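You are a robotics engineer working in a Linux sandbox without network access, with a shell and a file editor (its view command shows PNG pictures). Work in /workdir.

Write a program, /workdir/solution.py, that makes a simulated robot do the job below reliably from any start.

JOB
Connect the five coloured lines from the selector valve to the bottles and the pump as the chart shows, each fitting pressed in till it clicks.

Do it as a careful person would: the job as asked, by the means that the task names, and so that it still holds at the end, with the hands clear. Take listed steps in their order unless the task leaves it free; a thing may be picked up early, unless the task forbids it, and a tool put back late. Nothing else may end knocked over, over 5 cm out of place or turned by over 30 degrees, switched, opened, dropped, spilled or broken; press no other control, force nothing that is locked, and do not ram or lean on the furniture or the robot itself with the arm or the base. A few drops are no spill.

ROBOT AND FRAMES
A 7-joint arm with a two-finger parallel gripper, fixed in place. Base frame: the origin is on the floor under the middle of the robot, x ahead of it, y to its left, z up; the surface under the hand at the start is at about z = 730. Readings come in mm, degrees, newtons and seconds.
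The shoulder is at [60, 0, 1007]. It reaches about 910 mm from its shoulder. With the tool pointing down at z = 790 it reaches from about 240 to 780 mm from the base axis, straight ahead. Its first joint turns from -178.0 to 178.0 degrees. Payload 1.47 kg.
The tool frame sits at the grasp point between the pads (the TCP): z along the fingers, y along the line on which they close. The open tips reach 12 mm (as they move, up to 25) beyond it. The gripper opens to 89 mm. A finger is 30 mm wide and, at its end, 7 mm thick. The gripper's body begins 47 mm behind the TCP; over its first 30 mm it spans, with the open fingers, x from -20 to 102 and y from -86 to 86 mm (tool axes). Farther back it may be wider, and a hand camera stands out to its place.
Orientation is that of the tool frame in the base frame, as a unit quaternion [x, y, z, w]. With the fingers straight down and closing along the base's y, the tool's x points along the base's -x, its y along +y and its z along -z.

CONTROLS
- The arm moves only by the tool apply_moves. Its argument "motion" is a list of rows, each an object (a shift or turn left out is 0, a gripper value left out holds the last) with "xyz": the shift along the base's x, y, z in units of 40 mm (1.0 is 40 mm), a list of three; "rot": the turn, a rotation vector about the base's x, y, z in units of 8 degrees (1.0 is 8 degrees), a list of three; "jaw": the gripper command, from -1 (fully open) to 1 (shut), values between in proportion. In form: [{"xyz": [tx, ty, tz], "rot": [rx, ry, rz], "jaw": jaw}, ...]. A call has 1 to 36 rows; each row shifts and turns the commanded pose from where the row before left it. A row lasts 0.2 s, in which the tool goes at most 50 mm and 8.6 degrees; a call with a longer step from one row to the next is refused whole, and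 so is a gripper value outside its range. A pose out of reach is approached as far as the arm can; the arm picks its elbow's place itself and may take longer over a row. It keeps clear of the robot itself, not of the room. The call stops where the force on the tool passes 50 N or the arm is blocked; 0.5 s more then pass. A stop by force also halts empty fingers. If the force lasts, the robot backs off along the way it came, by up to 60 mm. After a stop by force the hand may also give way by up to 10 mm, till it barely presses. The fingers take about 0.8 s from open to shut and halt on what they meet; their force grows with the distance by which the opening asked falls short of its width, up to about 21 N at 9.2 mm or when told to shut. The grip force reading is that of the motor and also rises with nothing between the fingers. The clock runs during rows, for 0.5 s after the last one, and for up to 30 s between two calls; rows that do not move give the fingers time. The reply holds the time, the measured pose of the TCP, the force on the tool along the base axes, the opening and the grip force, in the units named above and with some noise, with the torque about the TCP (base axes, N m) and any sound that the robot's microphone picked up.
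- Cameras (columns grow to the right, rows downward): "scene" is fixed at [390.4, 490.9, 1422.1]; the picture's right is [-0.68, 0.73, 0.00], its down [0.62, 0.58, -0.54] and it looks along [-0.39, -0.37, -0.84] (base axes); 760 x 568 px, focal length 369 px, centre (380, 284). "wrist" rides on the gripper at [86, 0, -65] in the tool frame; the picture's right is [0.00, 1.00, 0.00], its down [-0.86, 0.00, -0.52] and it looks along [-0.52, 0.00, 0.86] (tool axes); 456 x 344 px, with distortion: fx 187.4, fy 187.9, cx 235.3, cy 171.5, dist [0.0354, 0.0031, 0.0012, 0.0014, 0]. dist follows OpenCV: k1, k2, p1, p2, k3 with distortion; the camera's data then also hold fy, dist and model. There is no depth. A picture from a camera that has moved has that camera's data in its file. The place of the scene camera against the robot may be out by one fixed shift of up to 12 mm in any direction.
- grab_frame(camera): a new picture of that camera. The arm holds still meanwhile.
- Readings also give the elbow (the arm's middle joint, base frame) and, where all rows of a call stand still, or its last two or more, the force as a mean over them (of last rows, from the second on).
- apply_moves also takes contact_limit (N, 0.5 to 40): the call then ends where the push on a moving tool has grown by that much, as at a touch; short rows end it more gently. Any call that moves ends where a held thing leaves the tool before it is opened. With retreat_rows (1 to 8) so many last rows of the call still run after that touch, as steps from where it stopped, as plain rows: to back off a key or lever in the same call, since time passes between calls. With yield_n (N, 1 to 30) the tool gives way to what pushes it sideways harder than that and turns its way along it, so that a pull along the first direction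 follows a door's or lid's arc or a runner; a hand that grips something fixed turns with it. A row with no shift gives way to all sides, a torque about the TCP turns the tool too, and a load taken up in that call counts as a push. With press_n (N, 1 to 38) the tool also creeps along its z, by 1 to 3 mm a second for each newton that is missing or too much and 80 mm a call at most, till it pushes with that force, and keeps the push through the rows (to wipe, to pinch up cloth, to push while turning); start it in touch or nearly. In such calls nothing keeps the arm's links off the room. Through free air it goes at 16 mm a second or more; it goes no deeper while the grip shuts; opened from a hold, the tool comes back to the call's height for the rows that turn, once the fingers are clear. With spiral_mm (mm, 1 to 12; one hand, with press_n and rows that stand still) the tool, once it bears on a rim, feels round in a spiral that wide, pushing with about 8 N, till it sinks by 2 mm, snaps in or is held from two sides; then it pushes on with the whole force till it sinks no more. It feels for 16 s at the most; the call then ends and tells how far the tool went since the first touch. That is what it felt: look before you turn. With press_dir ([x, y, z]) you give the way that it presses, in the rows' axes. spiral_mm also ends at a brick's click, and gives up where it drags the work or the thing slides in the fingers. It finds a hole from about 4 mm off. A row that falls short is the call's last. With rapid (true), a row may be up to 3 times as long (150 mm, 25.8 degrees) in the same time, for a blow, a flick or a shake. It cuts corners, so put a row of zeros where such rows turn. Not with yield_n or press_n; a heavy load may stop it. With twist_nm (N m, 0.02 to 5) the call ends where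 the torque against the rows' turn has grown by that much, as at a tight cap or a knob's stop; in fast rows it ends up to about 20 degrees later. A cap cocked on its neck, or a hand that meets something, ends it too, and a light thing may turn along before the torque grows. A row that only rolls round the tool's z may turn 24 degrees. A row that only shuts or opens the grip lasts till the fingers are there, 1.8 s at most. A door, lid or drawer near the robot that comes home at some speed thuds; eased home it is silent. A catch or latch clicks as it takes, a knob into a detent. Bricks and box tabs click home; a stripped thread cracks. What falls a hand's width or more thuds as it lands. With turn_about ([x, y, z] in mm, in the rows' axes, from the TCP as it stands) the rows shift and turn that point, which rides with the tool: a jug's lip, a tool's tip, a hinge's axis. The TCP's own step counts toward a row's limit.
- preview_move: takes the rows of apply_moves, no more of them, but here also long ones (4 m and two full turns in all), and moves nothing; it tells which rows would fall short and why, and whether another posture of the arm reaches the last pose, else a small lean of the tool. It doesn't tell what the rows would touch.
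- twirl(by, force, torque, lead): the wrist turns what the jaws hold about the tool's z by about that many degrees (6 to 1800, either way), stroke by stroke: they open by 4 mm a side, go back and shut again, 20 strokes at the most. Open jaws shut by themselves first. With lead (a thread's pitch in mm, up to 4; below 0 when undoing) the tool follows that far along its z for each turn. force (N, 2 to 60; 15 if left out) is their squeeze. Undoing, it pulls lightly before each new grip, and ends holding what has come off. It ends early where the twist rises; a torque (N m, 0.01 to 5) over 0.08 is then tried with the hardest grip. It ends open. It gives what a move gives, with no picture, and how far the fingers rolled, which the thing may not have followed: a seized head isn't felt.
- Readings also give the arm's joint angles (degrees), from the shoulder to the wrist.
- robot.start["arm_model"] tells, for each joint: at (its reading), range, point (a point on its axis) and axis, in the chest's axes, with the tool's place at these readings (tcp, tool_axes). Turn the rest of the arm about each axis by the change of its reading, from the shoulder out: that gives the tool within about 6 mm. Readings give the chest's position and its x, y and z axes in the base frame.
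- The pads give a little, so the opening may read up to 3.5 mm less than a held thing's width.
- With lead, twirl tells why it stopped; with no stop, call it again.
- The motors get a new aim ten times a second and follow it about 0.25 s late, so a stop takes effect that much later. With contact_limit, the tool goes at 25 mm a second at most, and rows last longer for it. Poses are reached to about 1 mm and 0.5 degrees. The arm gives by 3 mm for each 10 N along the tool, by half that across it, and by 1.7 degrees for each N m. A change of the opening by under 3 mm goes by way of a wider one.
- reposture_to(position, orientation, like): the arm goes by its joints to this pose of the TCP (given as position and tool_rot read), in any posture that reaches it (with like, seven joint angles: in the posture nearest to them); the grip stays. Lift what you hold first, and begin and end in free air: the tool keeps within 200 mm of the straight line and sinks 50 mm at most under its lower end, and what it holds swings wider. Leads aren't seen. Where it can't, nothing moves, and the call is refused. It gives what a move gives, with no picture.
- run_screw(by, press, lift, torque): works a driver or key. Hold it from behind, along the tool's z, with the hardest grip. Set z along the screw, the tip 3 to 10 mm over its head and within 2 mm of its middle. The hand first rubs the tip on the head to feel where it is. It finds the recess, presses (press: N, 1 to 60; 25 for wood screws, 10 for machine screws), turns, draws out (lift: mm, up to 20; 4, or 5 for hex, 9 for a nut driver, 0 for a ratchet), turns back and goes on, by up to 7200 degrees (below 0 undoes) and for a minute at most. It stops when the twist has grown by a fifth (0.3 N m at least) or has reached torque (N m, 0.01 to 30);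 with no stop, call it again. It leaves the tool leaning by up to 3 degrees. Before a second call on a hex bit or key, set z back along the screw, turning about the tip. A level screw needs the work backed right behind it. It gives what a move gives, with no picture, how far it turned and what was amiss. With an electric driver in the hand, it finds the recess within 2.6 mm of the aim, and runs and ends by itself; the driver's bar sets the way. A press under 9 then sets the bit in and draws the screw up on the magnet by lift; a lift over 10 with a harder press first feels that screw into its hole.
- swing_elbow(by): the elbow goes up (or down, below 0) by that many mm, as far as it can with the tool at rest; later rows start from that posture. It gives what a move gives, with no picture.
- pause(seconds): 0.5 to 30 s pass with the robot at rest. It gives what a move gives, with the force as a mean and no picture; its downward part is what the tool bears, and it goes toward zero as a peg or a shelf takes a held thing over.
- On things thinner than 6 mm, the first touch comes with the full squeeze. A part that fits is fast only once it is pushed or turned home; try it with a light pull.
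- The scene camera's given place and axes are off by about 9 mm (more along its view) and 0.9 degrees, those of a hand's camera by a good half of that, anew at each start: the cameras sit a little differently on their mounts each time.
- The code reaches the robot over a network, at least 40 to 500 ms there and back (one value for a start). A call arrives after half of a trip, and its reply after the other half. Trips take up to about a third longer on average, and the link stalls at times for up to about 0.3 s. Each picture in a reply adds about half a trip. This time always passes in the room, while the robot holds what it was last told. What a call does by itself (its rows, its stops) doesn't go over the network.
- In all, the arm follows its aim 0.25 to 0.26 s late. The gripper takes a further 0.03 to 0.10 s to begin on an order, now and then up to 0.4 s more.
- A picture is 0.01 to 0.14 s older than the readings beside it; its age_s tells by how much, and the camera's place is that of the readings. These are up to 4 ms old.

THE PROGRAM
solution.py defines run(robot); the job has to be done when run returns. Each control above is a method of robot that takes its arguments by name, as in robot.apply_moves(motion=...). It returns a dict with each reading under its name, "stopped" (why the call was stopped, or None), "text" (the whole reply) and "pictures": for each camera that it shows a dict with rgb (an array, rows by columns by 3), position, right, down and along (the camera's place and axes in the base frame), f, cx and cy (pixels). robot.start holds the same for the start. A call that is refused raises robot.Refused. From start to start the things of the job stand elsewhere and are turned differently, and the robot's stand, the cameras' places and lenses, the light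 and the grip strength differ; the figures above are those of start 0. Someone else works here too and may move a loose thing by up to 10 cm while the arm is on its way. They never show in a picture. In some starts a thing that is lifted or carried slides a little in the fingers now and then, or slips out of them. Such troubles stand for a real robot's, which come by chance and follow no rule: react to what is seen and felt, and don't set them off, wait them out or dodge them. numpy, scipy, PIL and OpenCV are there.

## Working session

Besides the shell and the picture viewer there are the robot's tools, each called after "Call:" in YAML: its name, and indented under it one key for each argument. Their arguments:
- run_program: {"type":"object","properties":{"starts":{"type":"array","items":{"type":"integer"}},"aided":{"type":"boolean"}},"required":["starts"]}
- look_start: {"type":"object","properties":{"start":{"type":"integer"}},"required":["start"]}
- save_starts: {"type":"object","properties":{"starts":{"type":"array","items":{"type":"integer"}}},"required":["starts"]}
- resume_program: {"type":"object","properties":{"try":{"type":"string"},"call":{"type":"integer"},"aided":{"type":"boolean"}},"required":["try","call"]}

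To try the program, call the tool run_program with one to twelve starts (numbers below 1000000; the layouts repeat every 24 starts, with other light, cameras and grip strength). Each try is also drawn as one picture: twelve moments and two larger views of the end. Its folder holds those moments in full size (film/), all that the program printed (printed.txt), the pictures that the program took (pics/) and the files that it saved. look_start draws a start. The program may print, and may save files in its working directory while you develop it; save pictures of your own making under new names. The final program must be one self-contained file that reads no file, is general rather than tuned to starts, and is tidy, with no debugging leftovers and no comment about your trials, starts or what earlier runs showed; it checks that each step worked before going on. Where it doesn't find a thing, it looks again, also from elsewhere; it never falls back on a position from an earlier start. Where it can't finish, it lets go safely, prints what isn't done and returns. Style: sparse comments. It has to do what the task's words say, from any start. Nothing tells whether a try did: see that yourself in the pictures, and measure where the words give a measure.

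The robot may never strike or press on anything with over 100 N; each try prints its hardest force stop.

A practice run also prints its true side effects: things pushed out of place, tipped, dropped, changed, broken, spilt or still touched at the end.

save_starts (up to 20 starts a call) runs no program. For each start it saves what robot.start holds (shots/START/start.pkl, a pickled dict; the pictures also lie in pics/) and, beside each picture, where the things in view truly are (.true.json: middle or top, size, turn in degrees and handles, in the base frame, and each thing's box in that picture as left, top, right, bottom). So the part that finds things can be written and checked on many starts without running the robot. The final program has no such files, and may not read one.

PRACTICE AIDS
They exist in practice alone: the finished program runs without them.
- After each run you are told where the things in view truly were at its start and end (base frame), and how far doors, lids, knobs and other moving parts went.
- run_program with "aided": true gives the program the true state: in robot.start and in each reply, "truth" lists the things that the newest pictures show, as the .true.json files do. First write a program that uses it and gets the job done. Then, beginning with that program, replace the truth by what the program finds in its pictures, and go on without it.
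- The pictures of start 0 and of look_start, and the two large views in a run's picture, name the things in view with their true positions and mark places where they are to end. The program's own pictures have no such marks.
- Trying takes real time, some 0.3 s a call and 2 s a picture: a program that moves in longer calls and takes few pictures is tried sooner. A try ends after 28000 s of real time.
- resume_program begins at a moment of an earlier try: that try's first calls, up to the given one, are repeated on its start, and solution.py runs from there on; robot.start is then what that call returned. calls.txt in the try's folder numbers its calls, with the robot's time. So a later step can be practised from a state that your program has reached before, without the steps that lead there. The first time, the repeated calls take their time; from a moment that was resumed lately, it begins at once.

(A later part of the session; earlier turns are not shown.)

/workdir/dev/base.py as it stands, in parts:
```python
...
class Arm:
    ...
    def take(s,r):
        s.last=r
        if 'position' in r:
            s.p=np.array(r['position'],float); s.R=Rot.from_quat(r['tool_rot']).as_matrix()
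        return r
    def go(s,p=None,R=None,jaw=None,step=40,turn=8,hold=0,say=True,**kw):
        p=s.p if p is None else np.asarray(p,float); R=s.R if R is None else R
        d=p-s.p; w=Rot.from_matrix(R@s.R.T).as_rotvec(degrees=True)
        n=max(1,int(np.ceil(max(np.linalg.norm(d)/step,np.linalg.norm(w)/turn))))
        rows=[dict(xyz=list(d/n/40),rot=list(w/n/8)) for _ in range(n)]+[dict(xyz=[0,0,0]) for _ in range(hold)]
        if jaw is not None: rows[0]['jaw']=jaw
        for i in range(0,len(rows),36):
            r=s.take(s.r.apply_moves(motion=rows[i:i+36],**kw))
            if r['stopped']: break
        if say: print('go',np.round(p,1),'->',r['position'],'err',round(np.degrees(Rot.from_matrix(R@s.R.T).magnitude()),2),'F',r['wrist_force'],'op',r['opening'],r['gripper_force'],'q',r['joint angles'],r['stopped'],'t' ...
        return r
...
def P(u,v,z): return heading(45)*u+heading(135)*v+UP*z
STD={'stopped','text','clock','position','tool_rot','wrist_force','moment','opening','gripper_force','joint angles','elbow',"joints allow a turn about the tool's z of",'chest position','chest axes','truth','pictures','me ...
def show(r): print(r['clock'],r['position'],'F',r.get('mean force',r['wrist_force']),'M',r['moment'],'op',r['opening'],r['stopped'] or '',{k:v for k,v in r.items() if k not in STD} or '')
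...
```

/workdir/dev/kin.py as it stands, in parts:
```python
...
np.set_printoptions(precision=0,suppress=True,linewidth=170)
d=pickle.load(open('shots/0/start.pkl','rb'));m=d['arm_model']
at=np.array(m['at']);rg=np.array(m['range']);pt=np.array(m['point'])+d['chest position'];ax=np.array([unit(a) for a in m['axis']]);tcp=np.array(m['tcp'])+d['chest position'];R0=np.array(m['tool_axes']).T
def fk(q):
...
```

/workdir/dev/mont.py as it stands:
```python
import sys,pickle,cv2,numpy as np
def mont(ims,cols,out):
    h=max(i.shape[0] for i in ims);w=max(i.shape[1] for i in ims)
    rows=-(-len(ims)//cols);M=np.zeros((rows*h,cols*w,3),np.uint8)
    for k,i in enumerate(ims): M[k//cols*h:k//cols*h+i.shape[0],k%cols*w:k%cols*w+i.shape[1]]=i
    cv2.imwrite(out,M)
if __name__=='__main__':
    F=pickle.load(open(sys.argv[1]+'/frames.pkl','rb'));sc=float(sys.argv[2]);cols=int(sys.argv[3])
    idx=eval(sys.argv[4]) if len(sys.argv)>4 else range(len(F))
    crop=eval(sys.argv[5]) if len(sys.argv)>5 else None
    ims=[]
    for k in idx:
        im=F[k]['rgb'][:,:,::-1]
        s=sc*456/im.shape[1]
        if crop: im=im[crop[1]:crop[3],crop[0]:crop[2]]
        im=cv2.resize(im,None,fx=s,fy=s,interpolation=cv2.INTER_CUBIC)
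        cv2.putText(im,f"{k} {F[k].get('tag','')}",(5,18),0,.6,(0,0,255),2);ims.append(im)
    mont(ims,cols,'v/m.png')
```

```bash
cd /workdir; mkdir -p src; cat > src/10_geom.py <<'EOF'
"""Plugs the coloured lines into the selector valve, the bottles and the pump as the chart shows.

Lengths are in mm and angles in degrees, in the robot's base frame.
"""
import itertools
from dataclasses import dataclass

import cv2
import numpy as np
from scipy.optimize import least_squares, linear_sum_assignment
from scipy.spatial.transform import Rotation

TABLE = 730.0
UP = np.array([0.0, 0.0, 1.0])

# Ports: height over the table and radius of the dark spot; the valve's ports lie on a circle.
PORT_HEIGHT = {"valve": 60.0, "pump": 100.0, "bottle": 110.0}
PORT_SPOT = {"valve": 3.2, "pump": 3.2, "bottle": 4.5}
PORT_CIRCLE = 38.0

# Fittings: lengths of nose, body and cone, and radii.
NOSE, BODY, CONE = 10.0, 22.0, 8.0
NOSE_R, BODY_R, TUBE_R = 2.5, 6.5, 2.0

# Fingers, nearly shut: reach beyond the TCP and half width.
FINGER_TIP, FINGER_HALF = 25.0, 14.5
WIDE, AJAR = 89.0, 23.0


class Trouble(Exception):
    """A step did not work."""


def unit(v):
    return np.asarray(v, float) / np.linalg.norm(v)


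def heading(angle):
    return np.array([np.cos(np.radians(angle)), np.sin(np.radians(angle)), 0.0])


def bearing(v):
    return float(np.degrees(np.arctan2(v[1], v[0])))


def wrap(angle):
    return (angle + 180.0) % 360.0 - 180.0


def at_height(p, z):
    return np.array([p[0], p[1], z], float)


def apart(p, q):
    return float(np.hypot(p[0] - q[0], p[1] - q[1]))


def turn(vector):
    return Rotation.from_rotvec(vector, degrees=True).as_matrix()


def tool_axes(yaw, pitch, roll=0.0):
    """Fingers down and camera toward yaw; pitch swings the fingers up that way, roll sideways."""
    ahead = heading(yaw)
    side = np.cross(ahead, UP)
    return turn(ahead * roll) @ turn(side * pitch) @ np.column_stack([ahead, side, -UP])


@dataclass
class Block:
    """An upright obstacle: a rectangle grown by a radius."""
    centre: np.ndarray
    top: float
    radius: float = 0.0
    half: tuple = (0.0, 0.0)
    yaw: float = 0.0

    def beside(self, points):
        axes = np.column_stack([heading(self.yaw), heading(self.yaw + 90)])
        out = np.abs((points - self.centre) @ axes) - self.half
        return np.linalg.norm(np.maximum(out, 0), axis=-1) + np.minimum(out.max(-1), 0) - self.radius

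    def distance(self, points):
        side, above = self.beside(points), points[..., 2] - self.top
        return np.hypot(np.maximum(side, 0), np.maximum(above, 0)) + np.minimum(np.maximum(side, above), 0)


def finger_balls(gap):
    return np.array([(x, s * (gap / 2 + 4), z, r) for s in (-1, 1) for x in (-10, 0, 10)
                     for z, r in ((20, 4.5), (10, 5.5), (0, 6))])


def hand_balls(gap):
    """Spheres (x, y, z, radius) in the tool frame that cover the hand behind its fingertips."""
    balls = [(89, 0, -82, 21), (58, 0, -104, 8), (0, 0, -175, 42), (0, 0, -215, 40), (0, 0, -255, 40)]
    for s in (-1, 1):
        balls += [(x, s * (gap / 2 + y), z, 8) for x in (-7, 7) for y, z in ((5, -12), (10, -28))]
        balls += [(0, s * (gap / 2 + 24), -33, 9), (0, s * (gap / 2 + 39), -45, 10)]
        balls += [(-46, 8 * s, z, 12) for z in (-91, -109)]
        for x, y, z in ((10, 38, -58), (15, 37, -85), (19, 35, -112), (22, 32, -140)):
            balls += [(s * x, k * y, z, 13) for k in (-1, -0.5, 0, 0.5, 1)]
    return np.array(balls, float)


def clearance(blocks, balls, position, axes):
    centres = position + balls[:, :3] @ axes.T
    return min((float((b.distance(centres) - balls[:, 3]).min()) for b in blocks), default=np.inf)


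EOF
cat > src/20_arm.py <<'EOF'
class Kinematics:
    """The arm's joints, for choosing postures that keep off the joint limits and the bench."""

    def __init__(self, start):
        model, chest = start["arm_model"], np.array(start["chest position"])
        self.home = np.array(model["at"])
        self.low, self.high = np.array(model["range"]).T
        self.points = np.array(model["point"]) + chest
        self.axes = np.array([unit(a) for a in model["axis"]])
        self.tcp = np.array(model["tcp"]) + chest
        self.tool = Rotation.from_quat(start["tool_rot"]).as_matrix()
        self.shoulder = self.points[0]
        self.seeds = np.random.default_rng(0).uniform(
            [-40, -20, -60, 70, -170, -90, -170], [50, 60, 60, 160, 170, 130, 170], (400, 7))

    def forward(self, joints):
        rot, shift = np.tile(np.eye(3), (len(joints), 1, 1)), np.zeros((len(joints), 3))
        points, axes = [], []
        for j in range(7):
            points.append(rot @ self.points[j] + shift)
            axes.append(rot @ self.axes[j])
            rot = rot @ turn(np.outer(joints[:, j] - self.home[j], self.axes[j]))
            shift = points[-1] - rot @ self.points[j]
        return rot @ self.tcp + shift, rot @ self.tool, np.stack(points, 1), np.stack(axes, 1)

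    def postures(self, position, axes, blocks):
        """Usable postures for a pose of the tool, and a cost for each."""
        joints = self.seeds.copy()
        joints[:, 0] += bearing(position - self.shoulder)
        for _ in range(30):
            tcp, tool, points, hinges = self.forward(joints)
            twist = Rotation.from_matrix(axes @ tool.transpose(0, 2, 1)).as_rotvec()
            error = np.hstack([(position - tcp) / 300, twist])
            jac = np.concatenate([np.cross(hinges, tcp[:, None] - points) / 300, hinges], 2)
            step = jac @ np.linalg.solve(jac.transpose(0, 2, 1) @ jac + 1e-3 * np.eye(6), error[..., None])
            step = np.degrees(step[..., 0])
            step /= np.maximum(1, np.abs(step).max(1, keepdims=True) / 25)
            joints = np.clip(joints + step, self.low + 4, self.high - 4)
        elbow, wrist = points[:, 3], points[:, 5]
        forearm = wrist[:, None] + np.linspace(0, 1, 7)[:, None] * (elbow - wrist)[:, None]
        room = np.min([forearm[..., 2] - TABLE] + [b.distance(forearm) for b in blocks], axis=(0, 2)) - 55
        margin = np.minimum(joints - self.low, self.high - joints)
        ahead, raised = (elbow - self.shoulder)[:, 0], (elbow - self.shoulder)[:, 2]
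        cost = ((np.maximum(0, 22 - margin) ** 2).sum(1) * 4 + np.maximum(0, 50 - room) ** 2
                + np.maximum(0, -20 - ahead) ** 2 + joints[:, 2] ** 2 * 0.1)
        # The stand's mast rises behind the shoulder, so the elbow stays ahead of it.
        good = (np.linalg.norm(error, axis=1) < 2e-3) & (room > 15) & (raised > 70) & (ahead > -70)
        return joints[good], cost[good]

    def plan(self, joints, poses, blocks):
        """The smoothest chain of postures through the poses, and its cost."""
        layer, total, history = np.array([joints]), np.zeros(1), []
        for position, axes in poses:
            options, cost = self.postures(position, axes, blocks)
            if not len(options):
                return None, np.inf
            step = options[:, None] - layer[None]
            through = total + (step ** 2).sum(2) + np.where(np.abs(step).max(2) > 55, np.inf, 0)
            history.append((options, through.argmin(1)))
            layer, total = options, through.min(1) + cost
        index, chain = total.argmin(), []
        for options, parent in reversed(history):
            chain.append(options[index])
            index = parent[index]
        return chain[::-1], float(total.min())


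class Arm:
    """Moves the robot and keeps its latest readings. A stance is (yaw, pitch, roll) of the tool."""

    def __init__(self, robot):
        self.robot = robot
        self.kinematics = Kinematics(robot.start)
        self.blocks = []
        self.sounds = ""
        self.note(robot.start)
        self.stance = np.array([self.natural(bearing(self.axes[:, 0]), self.position), 0.0, 0.0])

    def note(self, reply):
        self.position = np.array(reply["position"], float)
        self.axes = Rotation.from_quat(reply["tool_rot"]).as_matrix()
        self.force = np.array(reply.get("mean force", reply["wrist_force"]), float)
        self.joints = np.array(reply["joint angles"], float)
        self.opening = reply["opening"]
        self.sounds += str(reply.get("heard", ""))
        return reply["stopped"]

    def outward(self, position):
        return bearing(position - self.kinematics.shoulder)

    def natural(self, yaw, position):
        """The same yaw, within half a turn of the arm's own direction."""
        return self.outward(position) + wrap(yaw - self.outward(position))

    def shift(self, *steps, rest=3, **options):
        rows = [{"xyz": [float(c) / 40 for c in step]} for step in list(steps) + [np.zeros(3)] * rest]
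        return self.note(self.robot.apply_moves(motion=rows, **options))

    def glide(self, position, stance=None, pace=20.0, **options):
        """A short straight move."""
        stance = self.stance if stance is None else np.array(stance, float)
        way = position - self.position
        twist = Rotation.from_matrix(tool_axes(*stance) @ self.axes.T).as_rotvec(degrees=True)
        count = int(min(33, max(np.linalg.norm(way) / pace, np.linalg.norm(twist) / 6) + 1))
        row = {"xyz": (way / count / 40).tolist(), "rot": (twist / count / 8).tolist()}
        self.stance = stance
        return self.note(self.robot.apply_moves(motion=[row] * count + [{"xyz": [0, 0, 0]}] * 3, **options))

    def settle_at(self, position, stance=None):
        for _ in range(3):
            self.glide(position, stance, pace=10)
            if np.linalg.norm(position - self.position) < 0.5:
                break

    def jaws(self, gap):
        self.note(self.robot.apply_moves(motion=[{"jaw": 1 - 2 * gap / WIDE}]))

    def route(self, stops):
        """Plans from here through stops, each (position, stance); returns (cost, legs)."""
        position, stance, poses = self.position, self.stance, []
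        for goal, goal_stance in stops:
            way, swing = goal - position, np.array(goal_stance, float) - stance
            count = int(max(np.linalg.norm(way) / 90, np.linalg.norm(swing) / 22)) + 1
            poses += [(position + way * k / count, stance + swing * k / count) for k in range(1, count + 1)]
            position, stance = poses[-1]
        chain, cost = self.kinematics.plan(self.joints, [(p, tool_axes(*s)) for p, s in poses], self.blocks)
        return cost, [(p, s, q) for (p, s), q in zip(poses, chain)] if np.isfinite(cost) else []

    def follow(self, legs, holding=False):
        if not legs:
            raise Trouble("the arm has no way there")
        for position, stance, joints in legs:
            quaternion = Rotation.from_matrix(tool_axes(*stance)).as_quat()
            try:
                stopped = self.note(self.robot.reposture_to(
                    position=position.tolist(), orientation=quaternion.tolist(), like=joints.tolist()))
                self.stance = stance
            except self.robot.Refused:
                stopped = self.glide(position, stance)
            if holding and self.opening < BODY_R:
                raise Trouble("the fitting slipped out of the fingers")
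            if stopped or np.linalg.norm(self.force) > 9 or np.linalg.norm(position - self.position) > 15:
                raise Trouble("the hand was held up on its way")

    def travel(self, position, stance):
        """Takes the empty hand there, over everything on the bench."""
        stance = np.array([self.natural(stance[0], position), stance[1], stance[2]])
        level = TABLE + 190
        stops = [(at_height(position, max(level, position[2])), stance)]
        if self.position[2] < level - 5:
            stops.insert(0, (at_height(self.position, level), self.stance))
        if position[2] < level:
            stops.append((position, stance))
        cost, legs = self.route(stops)
        if not legs:
            upright = [(at_height(self.position, max(level + 30, self.position[2])), self.stance * (1, 0, 0)),
                       (at_height(position, max(level + 30, position[2])), stance * (1, 0, 0))]
            first = int(self.position[2] < level - 5)
            cost, legs = self.route(stops[:first] + upright + stops[first:])
        self.follow(legs)


EOF
cat > src/30_view.py <<'EOF'
class Camera:
    """The hand camera. Its mount is a shift from the TCP and a turn, both in its own stated axes."""

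    def __init__(self, arm):
        self.arm = arm
        picture = arm.robot.start["pictures"]["wrist"]
        stated = np.column_stack([picture[k] for k in ("right", "down", "along")])
        self.nominal = np.concatenate([(picture["position"] - arm.position) @ stated, np.zeros(3)])
        self.mount = self.nominal.copy()
        self.place = (picture["position"] - arm.position) @ arm.axes
        self.sight = picture["along"] @ arm.axes
        self.first = View(self, picture)

    def look(self):
        self.arm.note(self.arm.robot.pause(seconds=0.5))
        return View(self, self.arm.robot.grab_frame(camera="wrist")["pictures"]["wrist"])

    def look_at(self, point, distance, yaw, pitch):
        position = point - tool_axes(yaw, pitch) @ (self.place + self.sight * distance)
        self.arm.travel(position, (yaw, pitch, 0.0))
        return self.look()


class View:
    """A white-balanced picture of the hand camera, with the pose that it was taken from."""

    def __init__(self, camera, picture):
        self.camera = camera
        self.tcp, self.tool, self.opening = camera.arm.position, camera.arm.axes, camera.arm.opening
        self.stated = np.column_stack([picture[k] for k in ("right", "down", "along")])
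        self.focal = np.array([picture["f"], picture.get("fy", picture["f"])])
        self.middle = np.array([picture["cx"], picture["cy"]])
        self.dist = np.array(picture.get("dist", np.zeros(5)), float)
        rgb = np.asarray(picture["rgb"], np.float32)
        lit = rgb[(rgb.min(2) > 45) & (rgb.max(2) < 245)]
        cast = lit / lit.mean(1, keepdims=True)
        grey = np.abs(cast - 1).max(1) < 0.12
        self.rgb = rgb / np.median(cast[grey], axis=0) if grey.sum() > 500 else rgb

    def pose(self, mount=None):
        mount = self.camera.mount if mount is None else mount
        return self.tcp + self.stated @ mount[:3], self.stated @ turn(mount[3:])

    def project(self, points, mount=None):
        origin, axes = self.pose(mount)
        local = (points - origin) @ axes
        x, y = np.moveaxis(local[..., :2] / np.maximum(local[..., 2:], 1.0), -1, 0).clip(-4, 4)
        k1, k2, p1, p2, k3 = self.dist
        r2 = x * x + y * y
        gain = 1 + r2 * (k1 + r2 * (k2 + r2 * k3))
        bent = [x * gain + 2 * p1 * x * y + p2 * (r2 + 2 * x * x),
                y * gain + 2 * p2 * x * y + p1 * (r2 + 2 * y * y)]
        return np.stack(bent, -1) * self.focal + self.middle

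    def unblocked(self):
        """Mask of the pixels that the hand itself does not cover."""
        mask = np.ones(self.rgb.shape[:2], np.uint8)
        inner = self.opening / 2 - 1
        boxes = [((-25, 25), (-52, 52), (-60, -44))]
        for s in (-1, 1):
            boxes += [((-16, 16), (s * inner, s * (inner + 14)), (-25, FINGER_TIP + 1)),
                      ((-16, 16), (s * inner * 0.6, s * (inner + 24)), (-48, -12)),
                      ((-8, 8), (s * inner, s * (inner + 50)), (-55, -25))]
        for box in boxes:
            corners = self.project(self.tcp + np.array(list(itertools.product(*box))) @ self.tool.T)
            cv2.fillConvexPoly(mask, cv2.convexHull(corners.round().astype(np.int32)), 0)
        return mask


class Plan:
    """A view redrawn as seen from above, on the level plane through centre; yaw points up in it."""

    def __init__(self, view, centre, reach, step, yaw=0.0):
        ticks = np.arange(-round(reach / step), round(reach / step) + 1) * step
        self.step, self.yaw = step, yaw
        self.points = centre - ticks[:, None, None] * heading(yaw) + ticks[None, :, None] * heading(yaw - 90)
        self.radius = np.hypot(*np.meshgrid(ticks, ticks))
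        pixels = view.project(self.points).astype(np.float32)
        self.rgb = cv2.remap(view.rgb, pixels, None, cv2.INTER_LINEAR, borderMode=cv2.BORDER_REPLICATE)
        self.seen = cv2.remap(view.unblocked(), pixels, None, cv2.INTER_NEAREST) > 0

    def ring_mean(self, image, inner, outer):
        ticks = np.arange(-int(outer / self.step), int(outer / self.step) + 1) * self.step
        radius = np.hypot(*np.meshgrid(ticks, ticks))
        kernel = ((radius >= inner) & (radius <= outer)).astype(np.float32)
        return cv2.filter2D(image.astype(np.float32), -1, kernel / kernel.sum())

    def peaks(self, score, least, spacing):
        """Indices of the local maxima of a score, best first."""
        score, found = np.where(self.seen, score, -np.inf), []
        while score.max() > least:
            index = np.unravel_index(score.argmax(), score.shape)
            found.append(index)
            score[np.linalg.norm(self.points - self.points[index], axis=2) < spacing] = -np.inf
        return found


EOF
cat > src/40_ports.py <<'EOF'
@dataclass(eq=False)
class Port:
    kind: str
    point: np.ndarray
    yaw: float = 0.0
    name: str = ""
    plugged: bool = False


def face_mask(rgb, kind):
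    """Pixels in the colour of the face around a port: blue on bottles, beige elsewhere."""
    r, g, b = np.moveaxis(rgb, -1, 0)
    if kind == "bottle":
        return (b > 1.45 * r) & (b > 1.35 * g) & (b > 50)
    return (b < 0.91 * r) & (b > 0.55 * r) & (g > 0.85 * r) & (g < 1.06 * r) & (r > 90)


def find_valve(view):
    origin, axes = view.pose()
    level = TABLE + PORT_HEIGHT["valve"]
    plan = Plan(view, origin + axes[:, 2] * (level - origin[2]) / axes[2, 2], 600, 3.0)
    beige = face_mask(plan.rgb, "valve") & plan.seen
    score = plan.ring_mean(beige, 0, 48) - plan.ring_mean(beige | ~plan.seen, 62, 76)
    return [plan.points[index] for index in plan.peaks(score, 0.55, 100)]


def bare_spots(plan, kind):
    """How much of the face's colour each pixel lacks, and how much it looks like a port's middle."""
    tint = plan.rgb[..., 2] - (plan.rgb[..., 0] + plan.rgb[..., 1]) / 2
    face = face_mask(plan.rgb, kind) & plan.seen
    if face.sum() < 20:
        return np.zeros_like(tint), np.zeros_like(tint)
    lack = np.clip(1 - tint / np.median(tint[face]), 0, 1)
    spot = PORT_SPOT[kind]
    return lack, plan.ring_mean(lack, 0, spot) - 1.5 * plan.ring_mean(lack, spot + 2, spot + 6)


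def find_valve_ports(view, centre):
    """The middle of the valve and the bearing of one of its five evenly spaced ports."""
    plan = Plan(view, centre, 70, 1.0)
    score = np.maximum(bare_spots(plan, "valve")[1], 0) * plan.seen
    best = (0.22, None)
    for first in range(72):
        angles = np.radians(first + 72 * np.arange(5))
        offsets = np.round(PORT_CIRCLE * np.column_stack([np.cos(angles), np.sin(angles)])).astype(int)
        total = np.mean([np.roll(score, offset, (0, 1)) for offset in offsets], 0) * (plan.radius < 28)
        if total.max() > best[0]:
            best = (total.max(), (plan.points[np.unravel_index(total.argmax(), total.shape)], first))
    return best[1]


def find_single_ports(view, valve):
    """Bottle caps and the pump's port block around the valve."""
    ports = []
    origin = view.pose()[0]
    for kind in ("bottle", "pump"):
        plan = Plan(view, at_height(valve, TABLE + PORT_HEIGHT[kind]), 380, 1.0)
        face = face_mask(plan.rgb, kind) & plan.seen
        if kind == "bottle":
            shape = plan.ring_mean(face, 0, 24) - plan.ring_mean(face, 36, 44)
        else:
            shape = plan.ring_mean(face, 5, 11) - 2 * plan.ring_mean(face, 26, 34)
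            ghost = origin + (valve - origin) * (plan.points[0, 0, 2] - origin[2]) / (valve[2] - origin[2])
            shape[np.linalg.norm(plan.points - ghost, axis=2) < 58] = 0
        score = np.where(shape > 0.5, bare_spots(plan, kind)[1], -1)
        ports += [Port(kind, plan.points[index]) for index in plan.peaks(score, 0.1, 45)]
    return ports


def locate_port(view, port, slack):
    """The middle of a port's mouth on its own level, or None if it does not show plainly."""
    plan = Plan(view, port.point, slack + 12, 0.4)
    lack, score = bare_spots(plan, port.kind)
    found = plan.peaks(np.where(plan.radius <= slack, score, 0), 0.3, 100)
    if not found:
        return None
    point = plan.points[found[0]]
    for _ in range(3):
        distance = np.linalg.norm(plan.points - point, axis=2)
        weight = np.clip(lack - 0.25, 0, 0.4) * (distance < PORT_SPOT[port.kind] + 2)
        point = np.tensordot(weight, plan.points, 2) / weight.sum()
    return point if plan.seen[distance < 8].all() else None


def adjust(camera, ports, sightings):
    """Fits the camera's mount and the ports' places to sightings (view, port, pixel)."""
    guess = np.array([port.point for port in ports])

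    def misfit(x):
        points = x[6:].reshape(-1, 3)
        errors = [(view.project(points[ports.index(port)], x[:6]) - pixel) / 0.25
                  for view, port, pixel in sightings]
        prior = (x[:6] - camera.nominal) / (6, 6, 6, 1, 1, 1)
        return np.concatenate(errors + [prior, (points - guess).ravel() / 15])

    fit = least_squares(misfit, np.concatenate([camera.mount, guess.ravel()]), loss="soft_l1", x_scale="jac")
    camera.mount = fit.x[:6]
    for port, point in zip(ports, fit.x[6:].reshape(-1, 3)):
        port.point = point
    return 0.25 * float(np.median(np.abs(fit.fun[:2 * len(sightings)])))


EOF
cat > dev/hooks.py <<'EOF'


# ---- development hooks ----
import pickle as _pickle, time as _time, traceback as _tb, sys as _sys
np.set_printoptions(precision=2, suppress=True, linewidth=160)
_LOG = dict(views=[], notes=[], calls=0, clock=0)
def dbg(*a): print(f"[{_LOG['calls']} {_LOG['clock']:.0f}s v{len(_LOG['views'])-1}]", *a)
class _Spy:
    def __init__(s, r): s._r = r; s.start = r.start; s.Refused = r.Refused; s.truth = r.start.get('truth')
    def __getattr__(s, n):
        f = getattr(s._r, n)
        def g(**k):
            try: r = f(**k)
            except s._r.Refused as e:
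                dbg('REFUSED', n, e); raise
            _LOG['calls'] += 1; _LOG['clock'] = r.get('clock', _LOG['clock'])
            if n == 'grab_frame': s.truth = r.get('truth')
            if r.get('heard'): dbg('heard', r['heard'])
            if r.get('stopped') and 'as much as was asked' not in r['stopped']: dbg('stopped', n, r['stopped'])
            if n == 'reposture_to' and np.abs(np.array(r['joint angles']) - k['like']).max() > 12: dbg('posture', np.array(k['like']).round(), r['joint angles'])
            if 'position' in r: _LOG['notes'].append((_LOG['calls'], n, r['clock'], r['position'], r.get('mean force', r['wrist_force']), r['opening'], r['joint angles'], r['moment']))
            return r
        return g
_vinit = View.__init__
def _vi(self, camera, picture):
    _vinit(self, camera, picture)
    fr = _sys._getframe(1); names = []
    while fr and len(names) < 4: names.append(fr.f_code.co_name); fr = fr.f_back
    tag = [n for n in names if n not in ('look', 'look_at', '__init__')]
    self.truth = getattr(camera.arm.robot, 'truth', None)
    _LOG['views'].append(dict(picture, p=self.tcp, R=self.tool, opening=self.opening, truth=self.truth, tag=(tag or [''])[0], call=_LOG['calls'], info=dict(_LOG.get('info', {}))))
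    _LOG['camera'] = camera
View.__init__ = _vi
_run = run
def run(robot):
    t = _time.time()
    try: _run(_Spy(robot))
    except Exception: _tb.print_exc(file=_sys.stdout)
    finally:
        cam = _LOG.pop('camera', None)
        for v in _LOG['views']: v['mount'] = cam.mount; v['nominal'] = cam.nominal
        _pickle.dump(_LOG['views'], open('frames.pkl', 'wb')); _pickle.dump({k: v for k, v in _LOG.items() if k != 'views'}, open('log.pkl', 'wb'))
        dbg('real time', round(_time.time() - t), 'cpu', round(_time.process_time()))
EOF
cat > dev/off.py <<'EOF'
import pickle,glob,types,sys,os,numpy as np,cv2
sys.path.insert(0,'/workdir/dev')
from mont import mont
np.set_printoptions(precision=2,suppress=True,linewidth=170)
S=types.ModuleType('S');sys.modules['S']=S
S.dbg=lambda *a:None
src=''.join(open(f).read() for f in sorted(glob.glob('/workdir/src/*.py')))
open('/tmp/S.py','w').write(src)
exec(compile(src,'/tmp/S.py','exec'),S.__dict__)
NS=types.SimpleNamespace
def mkview(f,cam=None):
    st=np.column_stack([f[k] for k in ('right','down','along')])
    nom=np.concatenate([(f['position']-f['p'])@st,np.zeros(3)])
    cam=cam or NS(mount=f.get('mount',nom),nominal=f.get('nominal',nom))
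    cam.arm=NS(position=f['p'],axes=f['R'],opening=f['opening'])
    v=S.View(cam,f);v.f=f;return v
def load(run): return [mkview(f) for f in pickle.load(open(run+'/frames.pkl','rb')) if f.get('cam','wrist')=='wrist']
def shot(s):
    d=pickle.load(open(f'/workdir/shots/{s}/start.pkl','rb'))
    return mkview(dict(d['pictures']['wrist'],p=np.array(d['position']),R=S.Rotation.from_quat(d['tool_rot']).as_matrix(),opening=d['opening']))
def bgr(x): return np.clip(x,0,255).astype(np.uint8)[:,:,::-1].copy()
def uv(p): return np.array([(p[0]+p[1])/2**.5,(p[1]-p[0])/2**.5,p[2]])
EOF
cat > /tmp/t.py <<'EOF'
from off import *
for s in range(24): print(s,[uv(p) for p in S.find_valve(shot(s))])
V=load('runs/003_start0')
c=S.find_valve(V[1])[0];r=S.find_valve_ports(V[1],c);print(c,r)
for p in S.find_single_ports(V[1],r[0]): print(p,[S.locate_port(v,p,8) for v in V[1:7]])
ims=[]
for v in [V[1],V[8],V[9],shot(2),shot(7),shot(3)]:
    im=bgr(v.rgb);im[v.unblocked()==0,2]=160;ims.append(im)
mont(ims,3,'v/m.png')
EOF
PYTHONPATH=dev python3 /tmp/t.py
```

```text
Traceback (most recent call last):
  File "/tmp/t.py", line 1, in <module>
    from off import *
  File "/workdir/dev/off.py", line 1, in <module>
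    import pickle,glob,types,sys,os,numpy as np,cv2
ModuleNotFoundError: No module named 'cv2'
```

View /workdir/v/m.png

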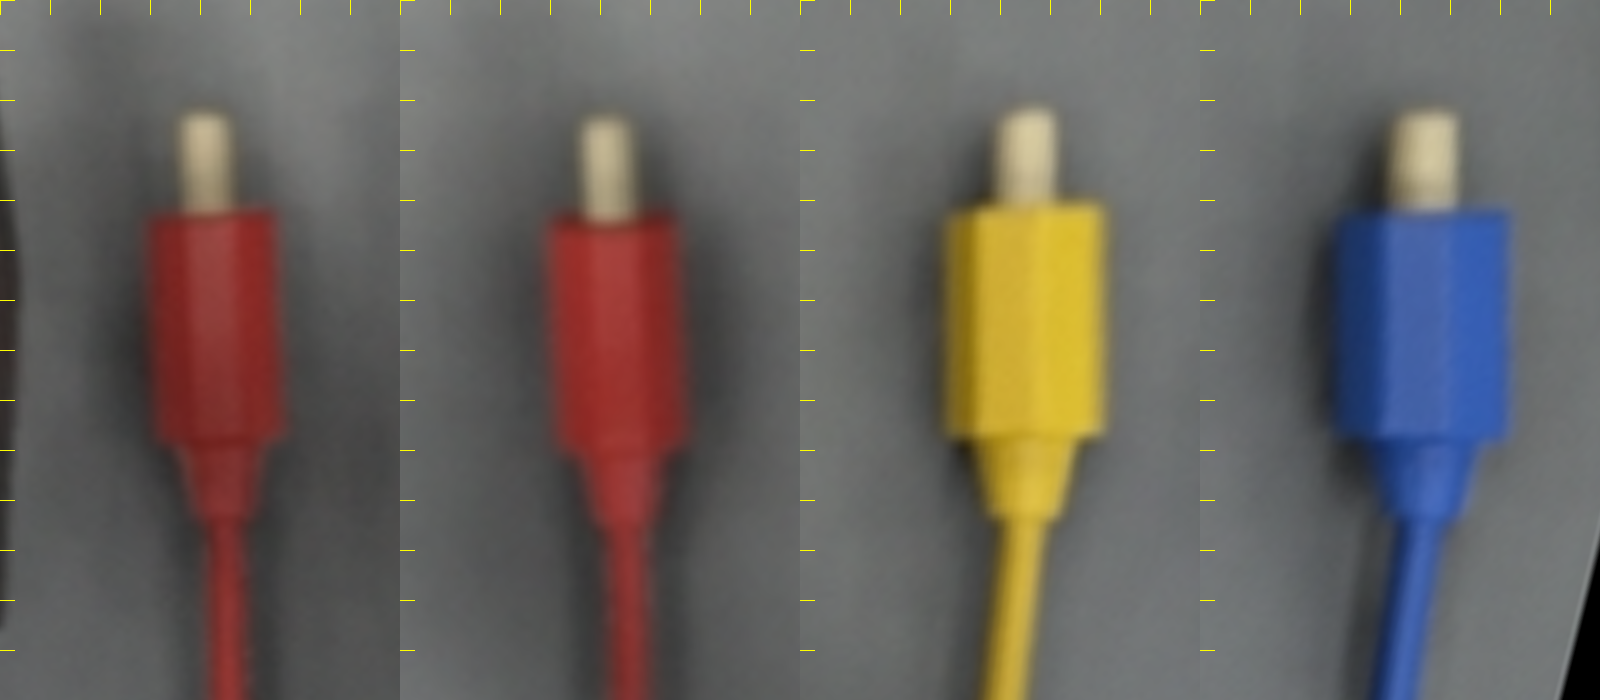

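```bash
cd /workdir; cp /tmp/t.py dev/t.py; python3 dev/t.py
```

```text
0 [array([576.49, 265.71, 790.  ]), array([ 903.18, -251.89,  790.  ]), array([ 824.69, -330.38,  790.  ])]
1 [array([682.54, 170.07, 790.  ]), array([ 924.37, -440.87,  790.  ]), array([1007.1 , -358.14,  790.  ])]
2 [array([611.91, 148.83, 790.  ])]
3 [array([631.08, 208.83, 790.  ])]
4 [array([637.28, 245.86, 790.  ])]
5 [array([679.91, 156.04, 790.  ]), array([614.15, 463.63, 790.  ])]
6 [array([578.23, 136.21, 790.  ]), array([455.19, 628.36, 790.  ]), array([484.89,  55.6 , 790.  ])]
7 [array([527.3 , 554.12, 790.  ])]
8 [array([538.67, -23.43, 790.  ])]
9 []
10 [array([691.83,  99.07, 790.  ])]
11 [array([637.38, 105.33, 790.  ]), array([ 949.21, -422.88,  790.  ]), array([ 889.81, -524.7 ,  790.  ])]
12 [array([ 649.73, -227.19,  790.  ]), array([567.  , 135.55, 790.  ])]
13 [array([577.07, 482.08, 790.  ]), array([683.14, -10.06, 790.  ])]
14 [array([580.71, 207.8 , 790.  ])]
15 [array([604.77,  -5.47, 790.  ])]
16 [array([507.87, 468.12, 790.  ]), array([586.36, 152.05, 790.  ]), array([577.87,  -9.17, 790.  ])]
17 []
18 [array([626.43, 276.59, 790.  ])]
19 [array([487.07, 425.6 , 790.  ]), array([576.17, -58.06, 790.  ])]
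20 [array([634.94, 198.5 , 790.  ]), array([ 963.74, -312.74,  790.  ])]
21 []
22 []
23 [array([607.61,  99.65, 790.  ])]
[247.48 598.86 790.  ] (array([243.48, 596.86, 790.  ]), 45)
Port(kind='bottle', point=array([ 99.48, 723.86, 840.  ]), yaw=0.0, name='', plugged=False) [array([ 99.28, 724.16, 840.  ]), None, None, None, None, array([ 96.49, 725.33, 840.  ])]
Port(kind='bottle', point=array([158.48, 664.86, 840.  ]), yaw=0.0, name='', plugged=False) [array([158.43, 663.61, 840.  ]), array([157.57, 664.74, 840.  ]), None, None, None, None]
Port(kind='bottle', point=array([338.48, 333.86, 840.  ]), yaw=0.0, name='', plugged=False) [array([337.4 , 332.84, 840.  ]), None, None, None, None, None]
Port(kind='bottle', point=array([357.48, 448.86, 840.  ]), yaw=0.0, name='', plugged=False) [array([357.91, 447.86, 840.  ]), None, array([356.62, 449.52, 840.  ]), None, array([358.84, 448.56, 840.  ]), None]
Port(kind='pump', point=array([292.48, 487.86, 830.  ]), yaw=0.0, name='', plugged=False) [array([292.23, 487.47, 830.  ]), None, array([291.46, 488.53, 830.  ]), None, array([293.11, 487.84, 830.  ]), None]
```

```bash
cd /workdir; cat > dev/t.py <<'EOF'
from off import *
V=load('runs/003_start0')
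ims=[]
for v,p,k in [(V[1],[158,685,840],'bottle'),(V[6],[158,685,840],'bottle'),(V[3],[290,488,830],'pump'),(V[1],[240,598,790],'valve'),(V[2],[240,598,790],'valve')]:
    pl=S.Plan(v,np.array(p,float),50,.3);l,s=S.bare_spots(pl,k)
    g=lambda x:bgr(np.dstack([x*255]*3))
    ims.append(np.vstack([bgr(pl.rgb),g(l),g(s)]))
mont(ims,5,'v/m.png')
EOF
python3 dev/t.py
```

```text
(no output)
```

View /workdir/v/m.png

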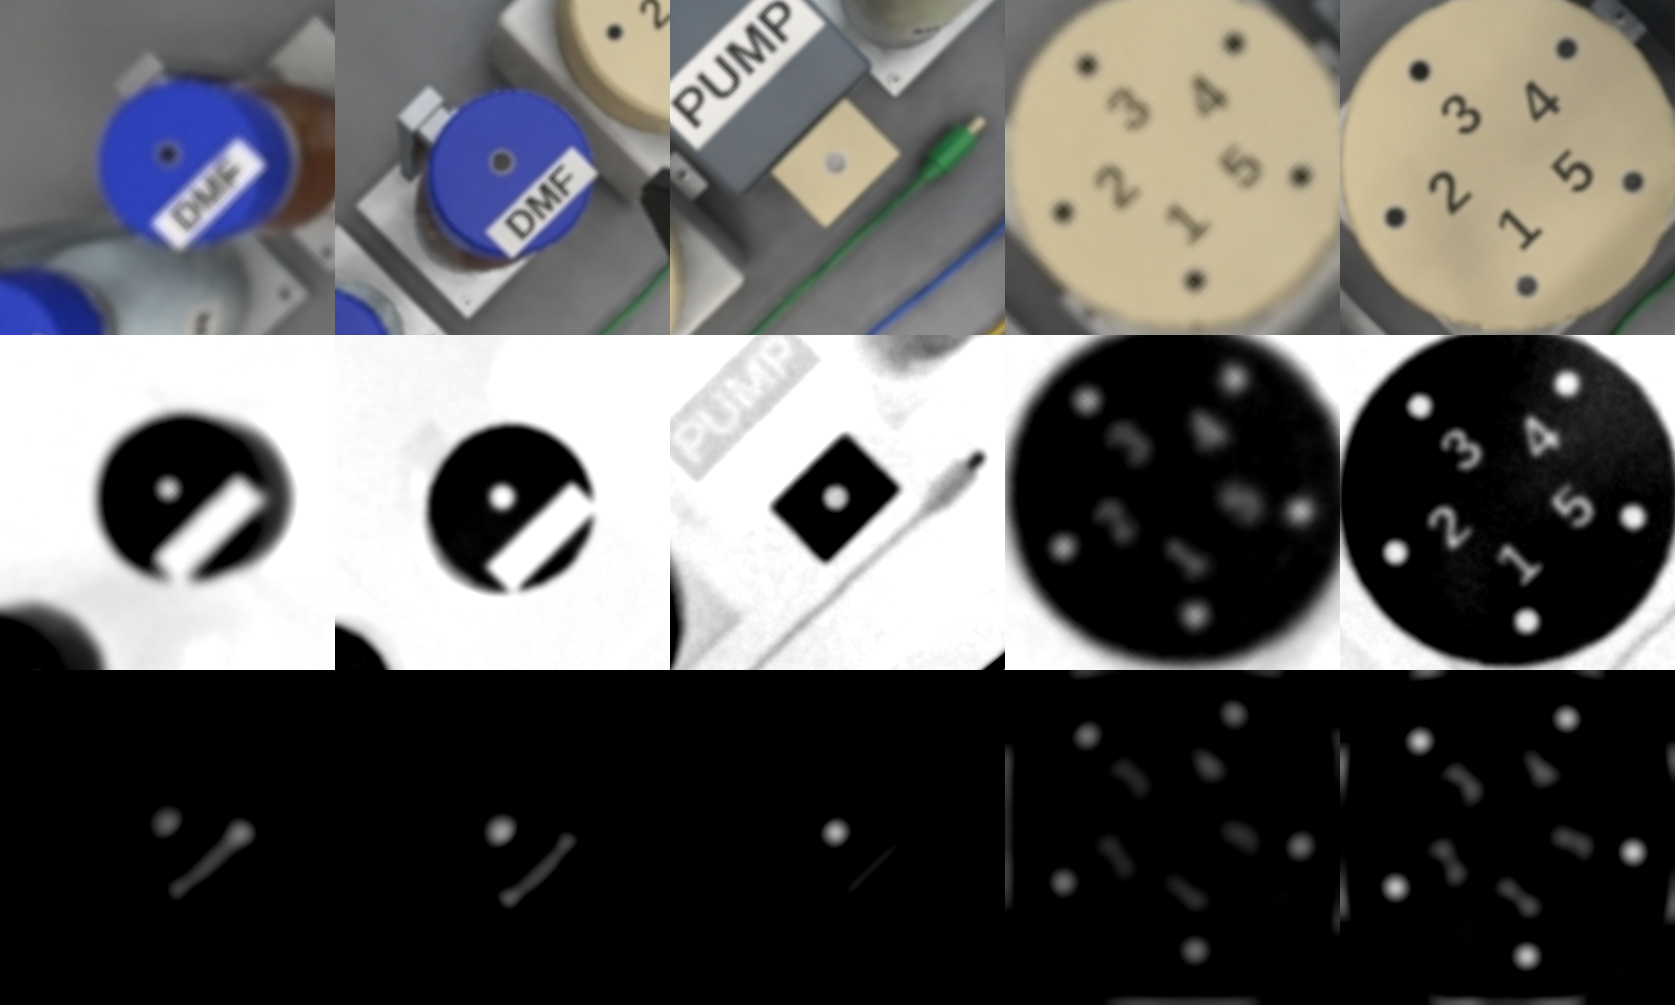

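```bash
cd /workdir; python3 - <<'EOF'
import re
def sub(f,a,b):
    s=open(f).read(); assert a in s,(f,a); open(f,'w').write(s.replace(a,b))
sub('src/30_view.py','''    def ring_mean(self, image, inner, outer):
        ticks = np.arange(-int(outer / self.step), int(outer / self.step) + 1) * self.step
        radius = np.hypot(*np.meshgrid(ticks, ticks))
        kernel = ((radius >= inner) & (radius <= outer)).astype(np.float32)
        return''','''    def ring(self, inner, outer):
        ticks = np.arange(-int(outer / self.step), int(outer / self.step) + 1) * self.step
        radius = np.hypot(*np.meshgrid(ticks, ticks))
        return ((radius >= inner) & (radius <= outer)).astype(np.uint8)

    def ring_mean(self, image, inner, outer):
        kernel = self.ring(inner, outer)
        return''')
sub('src/40_ports.py','''    spot = PORT_SPOT[kind]
    return lack, plan.ring_mean(lack, 0, spot) - 1.5 * plan.ring_mean(lack, spot + 2, spot + 6)''','''    return lack, plan.ring_mean(lack, 0, 2.5) - cv2.dilate(plan.ring_mean(lack, 0, 1), plan.ring(6.8, 7.8))''')
sub('src/40_ports.py','(distance < PORT_SPOT[port.kind] + 2)','(distance < 6)')
sub('src/10_geom.py','''PORT_SPOT = {"valve": 3.2, "pump": 3.2, "bottle": 4.5}
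''','')
sub('src/10_geom.py','''height over the table and radius of the dark spot;''','height over the table;')
sub('src/40_ports.py','''def locate_port(view, port, slack):
    """The middle of a port's mouth on its own level, or None if it does not show plainly."""
    plan = Plan(view, port.point, slack + 12, 0.4)
    lack, score = bare_spots(plan, port.kind)''','''def locate_port(view, kind, near, slack):
    """The middle of a port's mouth on its own level, or None if it does not show plainly."""
    plan = Plan(view, near, slack + 12, 0.4)
    lack, score = bare_spots(plan, kind)''')
EOF
cat > src/50_read.py <<'EOF'
def lettering(text, width, height):
    """Ink of a text, stretched to a size in pixels, with a margin."""
    page = np.zeros((160, 110 * len(text)), np.uint8)
    cv2.putText(page, text, (15, 125), cv2.FONT_HERSHEY_SIMPLEX, 4, 255, 12)
    x, y, w, h = cv2.boundingRect(page)
    ink = cv2.resize(page[y:y + h, x:x + w], (width, height), interpolation=cv2.INTER_AREA)
    return cv2.GaussianBlur(np.pad(ink.astype(np.float32), 3), (0, 0), 1.2)


def likeness(ink, pattern):
    return float(cv2.matchTemplate(ink, pattern, cv2.TM_CCOEFF_NORMED).max())


def read_valve(view, centre, first):
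    """The valve's ports, named by the digits beside them."""
    digits = [lettering(d, 12 if d == "1" else 16, 23) for d in "12345"]
    angles = first + 72.0 * np.arange(5)
    readings = []
    for upright in first + 36.0 * np.arange(10):
        inks = [-Plan(view, centre + 20 * heading(a), 10, 0.5, upright).rgb[..., 0] for a in angles]
        table = np.array([[likeness(ink, digit) for digit in digits] for ink in inks])
        rows, order = linear_sum_assignment(table, maximize=True)
        readings.append((table[rows, order].mean(), wrap(upright), list(order)))
    dbg('digits', np.sort([r[0] for r in readings])[-2:])
    quality, upright, order = max(readings)
    if quality < 0.6:
        return []
    return [Port("valve", centre + PORT_CIRCLE * heading(a), upright, str(k + 1)) for a, k in zip(angles, order)]


EOF
cat > src/70_bench.py <<'EOF'
class Bench:
    """What stands on the bench, found by looking."""

    def __init__(self, arm, camera):
        self.arm, self.camera = arm, camera
        self.sightings = []
        self.ports = self.seek_valve()
        self.valve_ports = list(self.ports)
        self.yaw = self.ports[0].yaw
        self.calibrate()
        self.labels = {}
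        self.seek_single_ports()

    @property
    def valve(self):
        return np.mean([port.point for port in self.valve_ports], 0)

    def seek_valve(self):
        arm, level = self.arm, TABLE + PORT_HEIGHT["valve"]
        start = arm.outward(arm.position)
        for swing in (0, -30, 30, -60, 60, -15, 15, -90, 90):
            yaw = start + swing
            spot = at_height(arm.kinematics.shoulder + 540 * heading(yaw), level)
            view = self.camera.look_at(spot, 400, yaw, 31)
            for guess in find_valve(view):
                dbg('valve?', guess, find_valve_ports(view, guess, 0.1))
                if apart(guess, arm.kinematics.shoulder) > 820 or not find_valve_ports(view, guess, 0.1):
                    continue
                close = self.camera.look_at(guess, 215, arm.outward(guess), 31)
                circle = find_valve_ports(close, guess, 0.3)
                ports = read_valve(close, *circle) if circle else []
                if ports:
                    self.sight(close, ports)
                    return ports
        raise Trouble("the selector valve was not found")

    def sight(self, view, ports, offset=0.0):
        seen = []
        for port in ports:
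            point = locate_port(view, port.kind, port.point + offset, 7)
            if point is not None:
                self.sightings.append((view, port, view.project(point)))
                seen.append(port)
        return seen

    def calibrate(self):
        """Views the valve from several sides, which pins down both it and the camera's mount."""
        good = 0
        for swing, pitch, distance in ((80, 5, 235), (0, 0, 235), (-60, 5, 235), (-10, 65, 240),
                                       (50, 50, 240), (-40, 40, 230), (30, 15, 220)):
            view = self.camera.look_at(self.valve, distance, self.yaw + swing, pitch)
            circle = find_valve_ports(view, self.valve, 0.2)
            if circle and len(self.sight(view, self.ports, circle[0] - self.valve)) >= 3:
                good += 1
                scatter = adjust(self.camera, self.ports, self.sightings)
                dbg('calib', len(self.sightings), round(scatter, 3), self.camera.mount - self.camera.nominal, self.valve)
                if good >= 4 and scatter < 0.5:
                    return
        raise Trouble("the valve's ports could not be measured")

    def seek_single_ports(self):
        ahead, left = heading(self.yaw), heading(self.yaw + 90)
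        for back, aside in ((110, 0), (110, -170), (110, 170), (220, -100), (220, 100)):
            view = self.camera.look_at(self.valve - back * ahead + aside * left, 370, self.yaw, 31)
            self.sight(view, self.ports)
            for port in sorted(find_single_ports(view, self.valve), key=lambda p: p.point @ left):
                known = min(apart(port.point, p.point) for p in self.ports) < 30
                if known or apart(port.point, self.arm.kinematics.shoulder) > 880:
                    continue
                yaw = self.arm.outward(port.point)
                close = self.camera.look_at(port.point - 25 * heading(yaw), 175, yaw, 36)
                point = locate_port(close, port.kind, port.point, 12)
                dbg('port?', port.kind, port.point, point)
                if point is not None:
                    self.sight(view, [port])
                    port.point = point
                    self.ports.append(port)
                    self.sight(close, self.ports)
            if len(self.ports) >= 10:
                break
        scatter = adjust(self.camera, self.ports, self.sightings)
        dbg('calib', len(self.sightings), round(scatter, 3), self.camera.mount - self.camera.nominal, self.valve)
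        dbg([p.point for p in self.ports[5:]])


EOF
sed -i 's/def find_valve_ports(view, centre):/def find_valve_ports(view, centre, least):/; s/best = (0.22, None)/best = (least, None)/' src/40_ports.py
cat > src/90_run.py <<'EOF'
def run(robot):
    arm = Arm(robot)
    camera = Camera(arm)
    b = Bench(arm, camera)
    camera.look_at(at_height(b.valve - 230 * heading(b.yaw), TABLE), 330, b.yaw, 31)
    arm.travel(at_height(b.valve - 60 * heading(b.yaw), TABLE + 200), (b.yaw, 70, 0))
    camera.look()
EOF
cat > build.sh <<'EOF'
#!/bin/bash
cd /workdir; cat src/*.py dev/hooks.py > solution.py
EOF
chmod +x build.sh; ./build.sh
```

```text
(no output)
```

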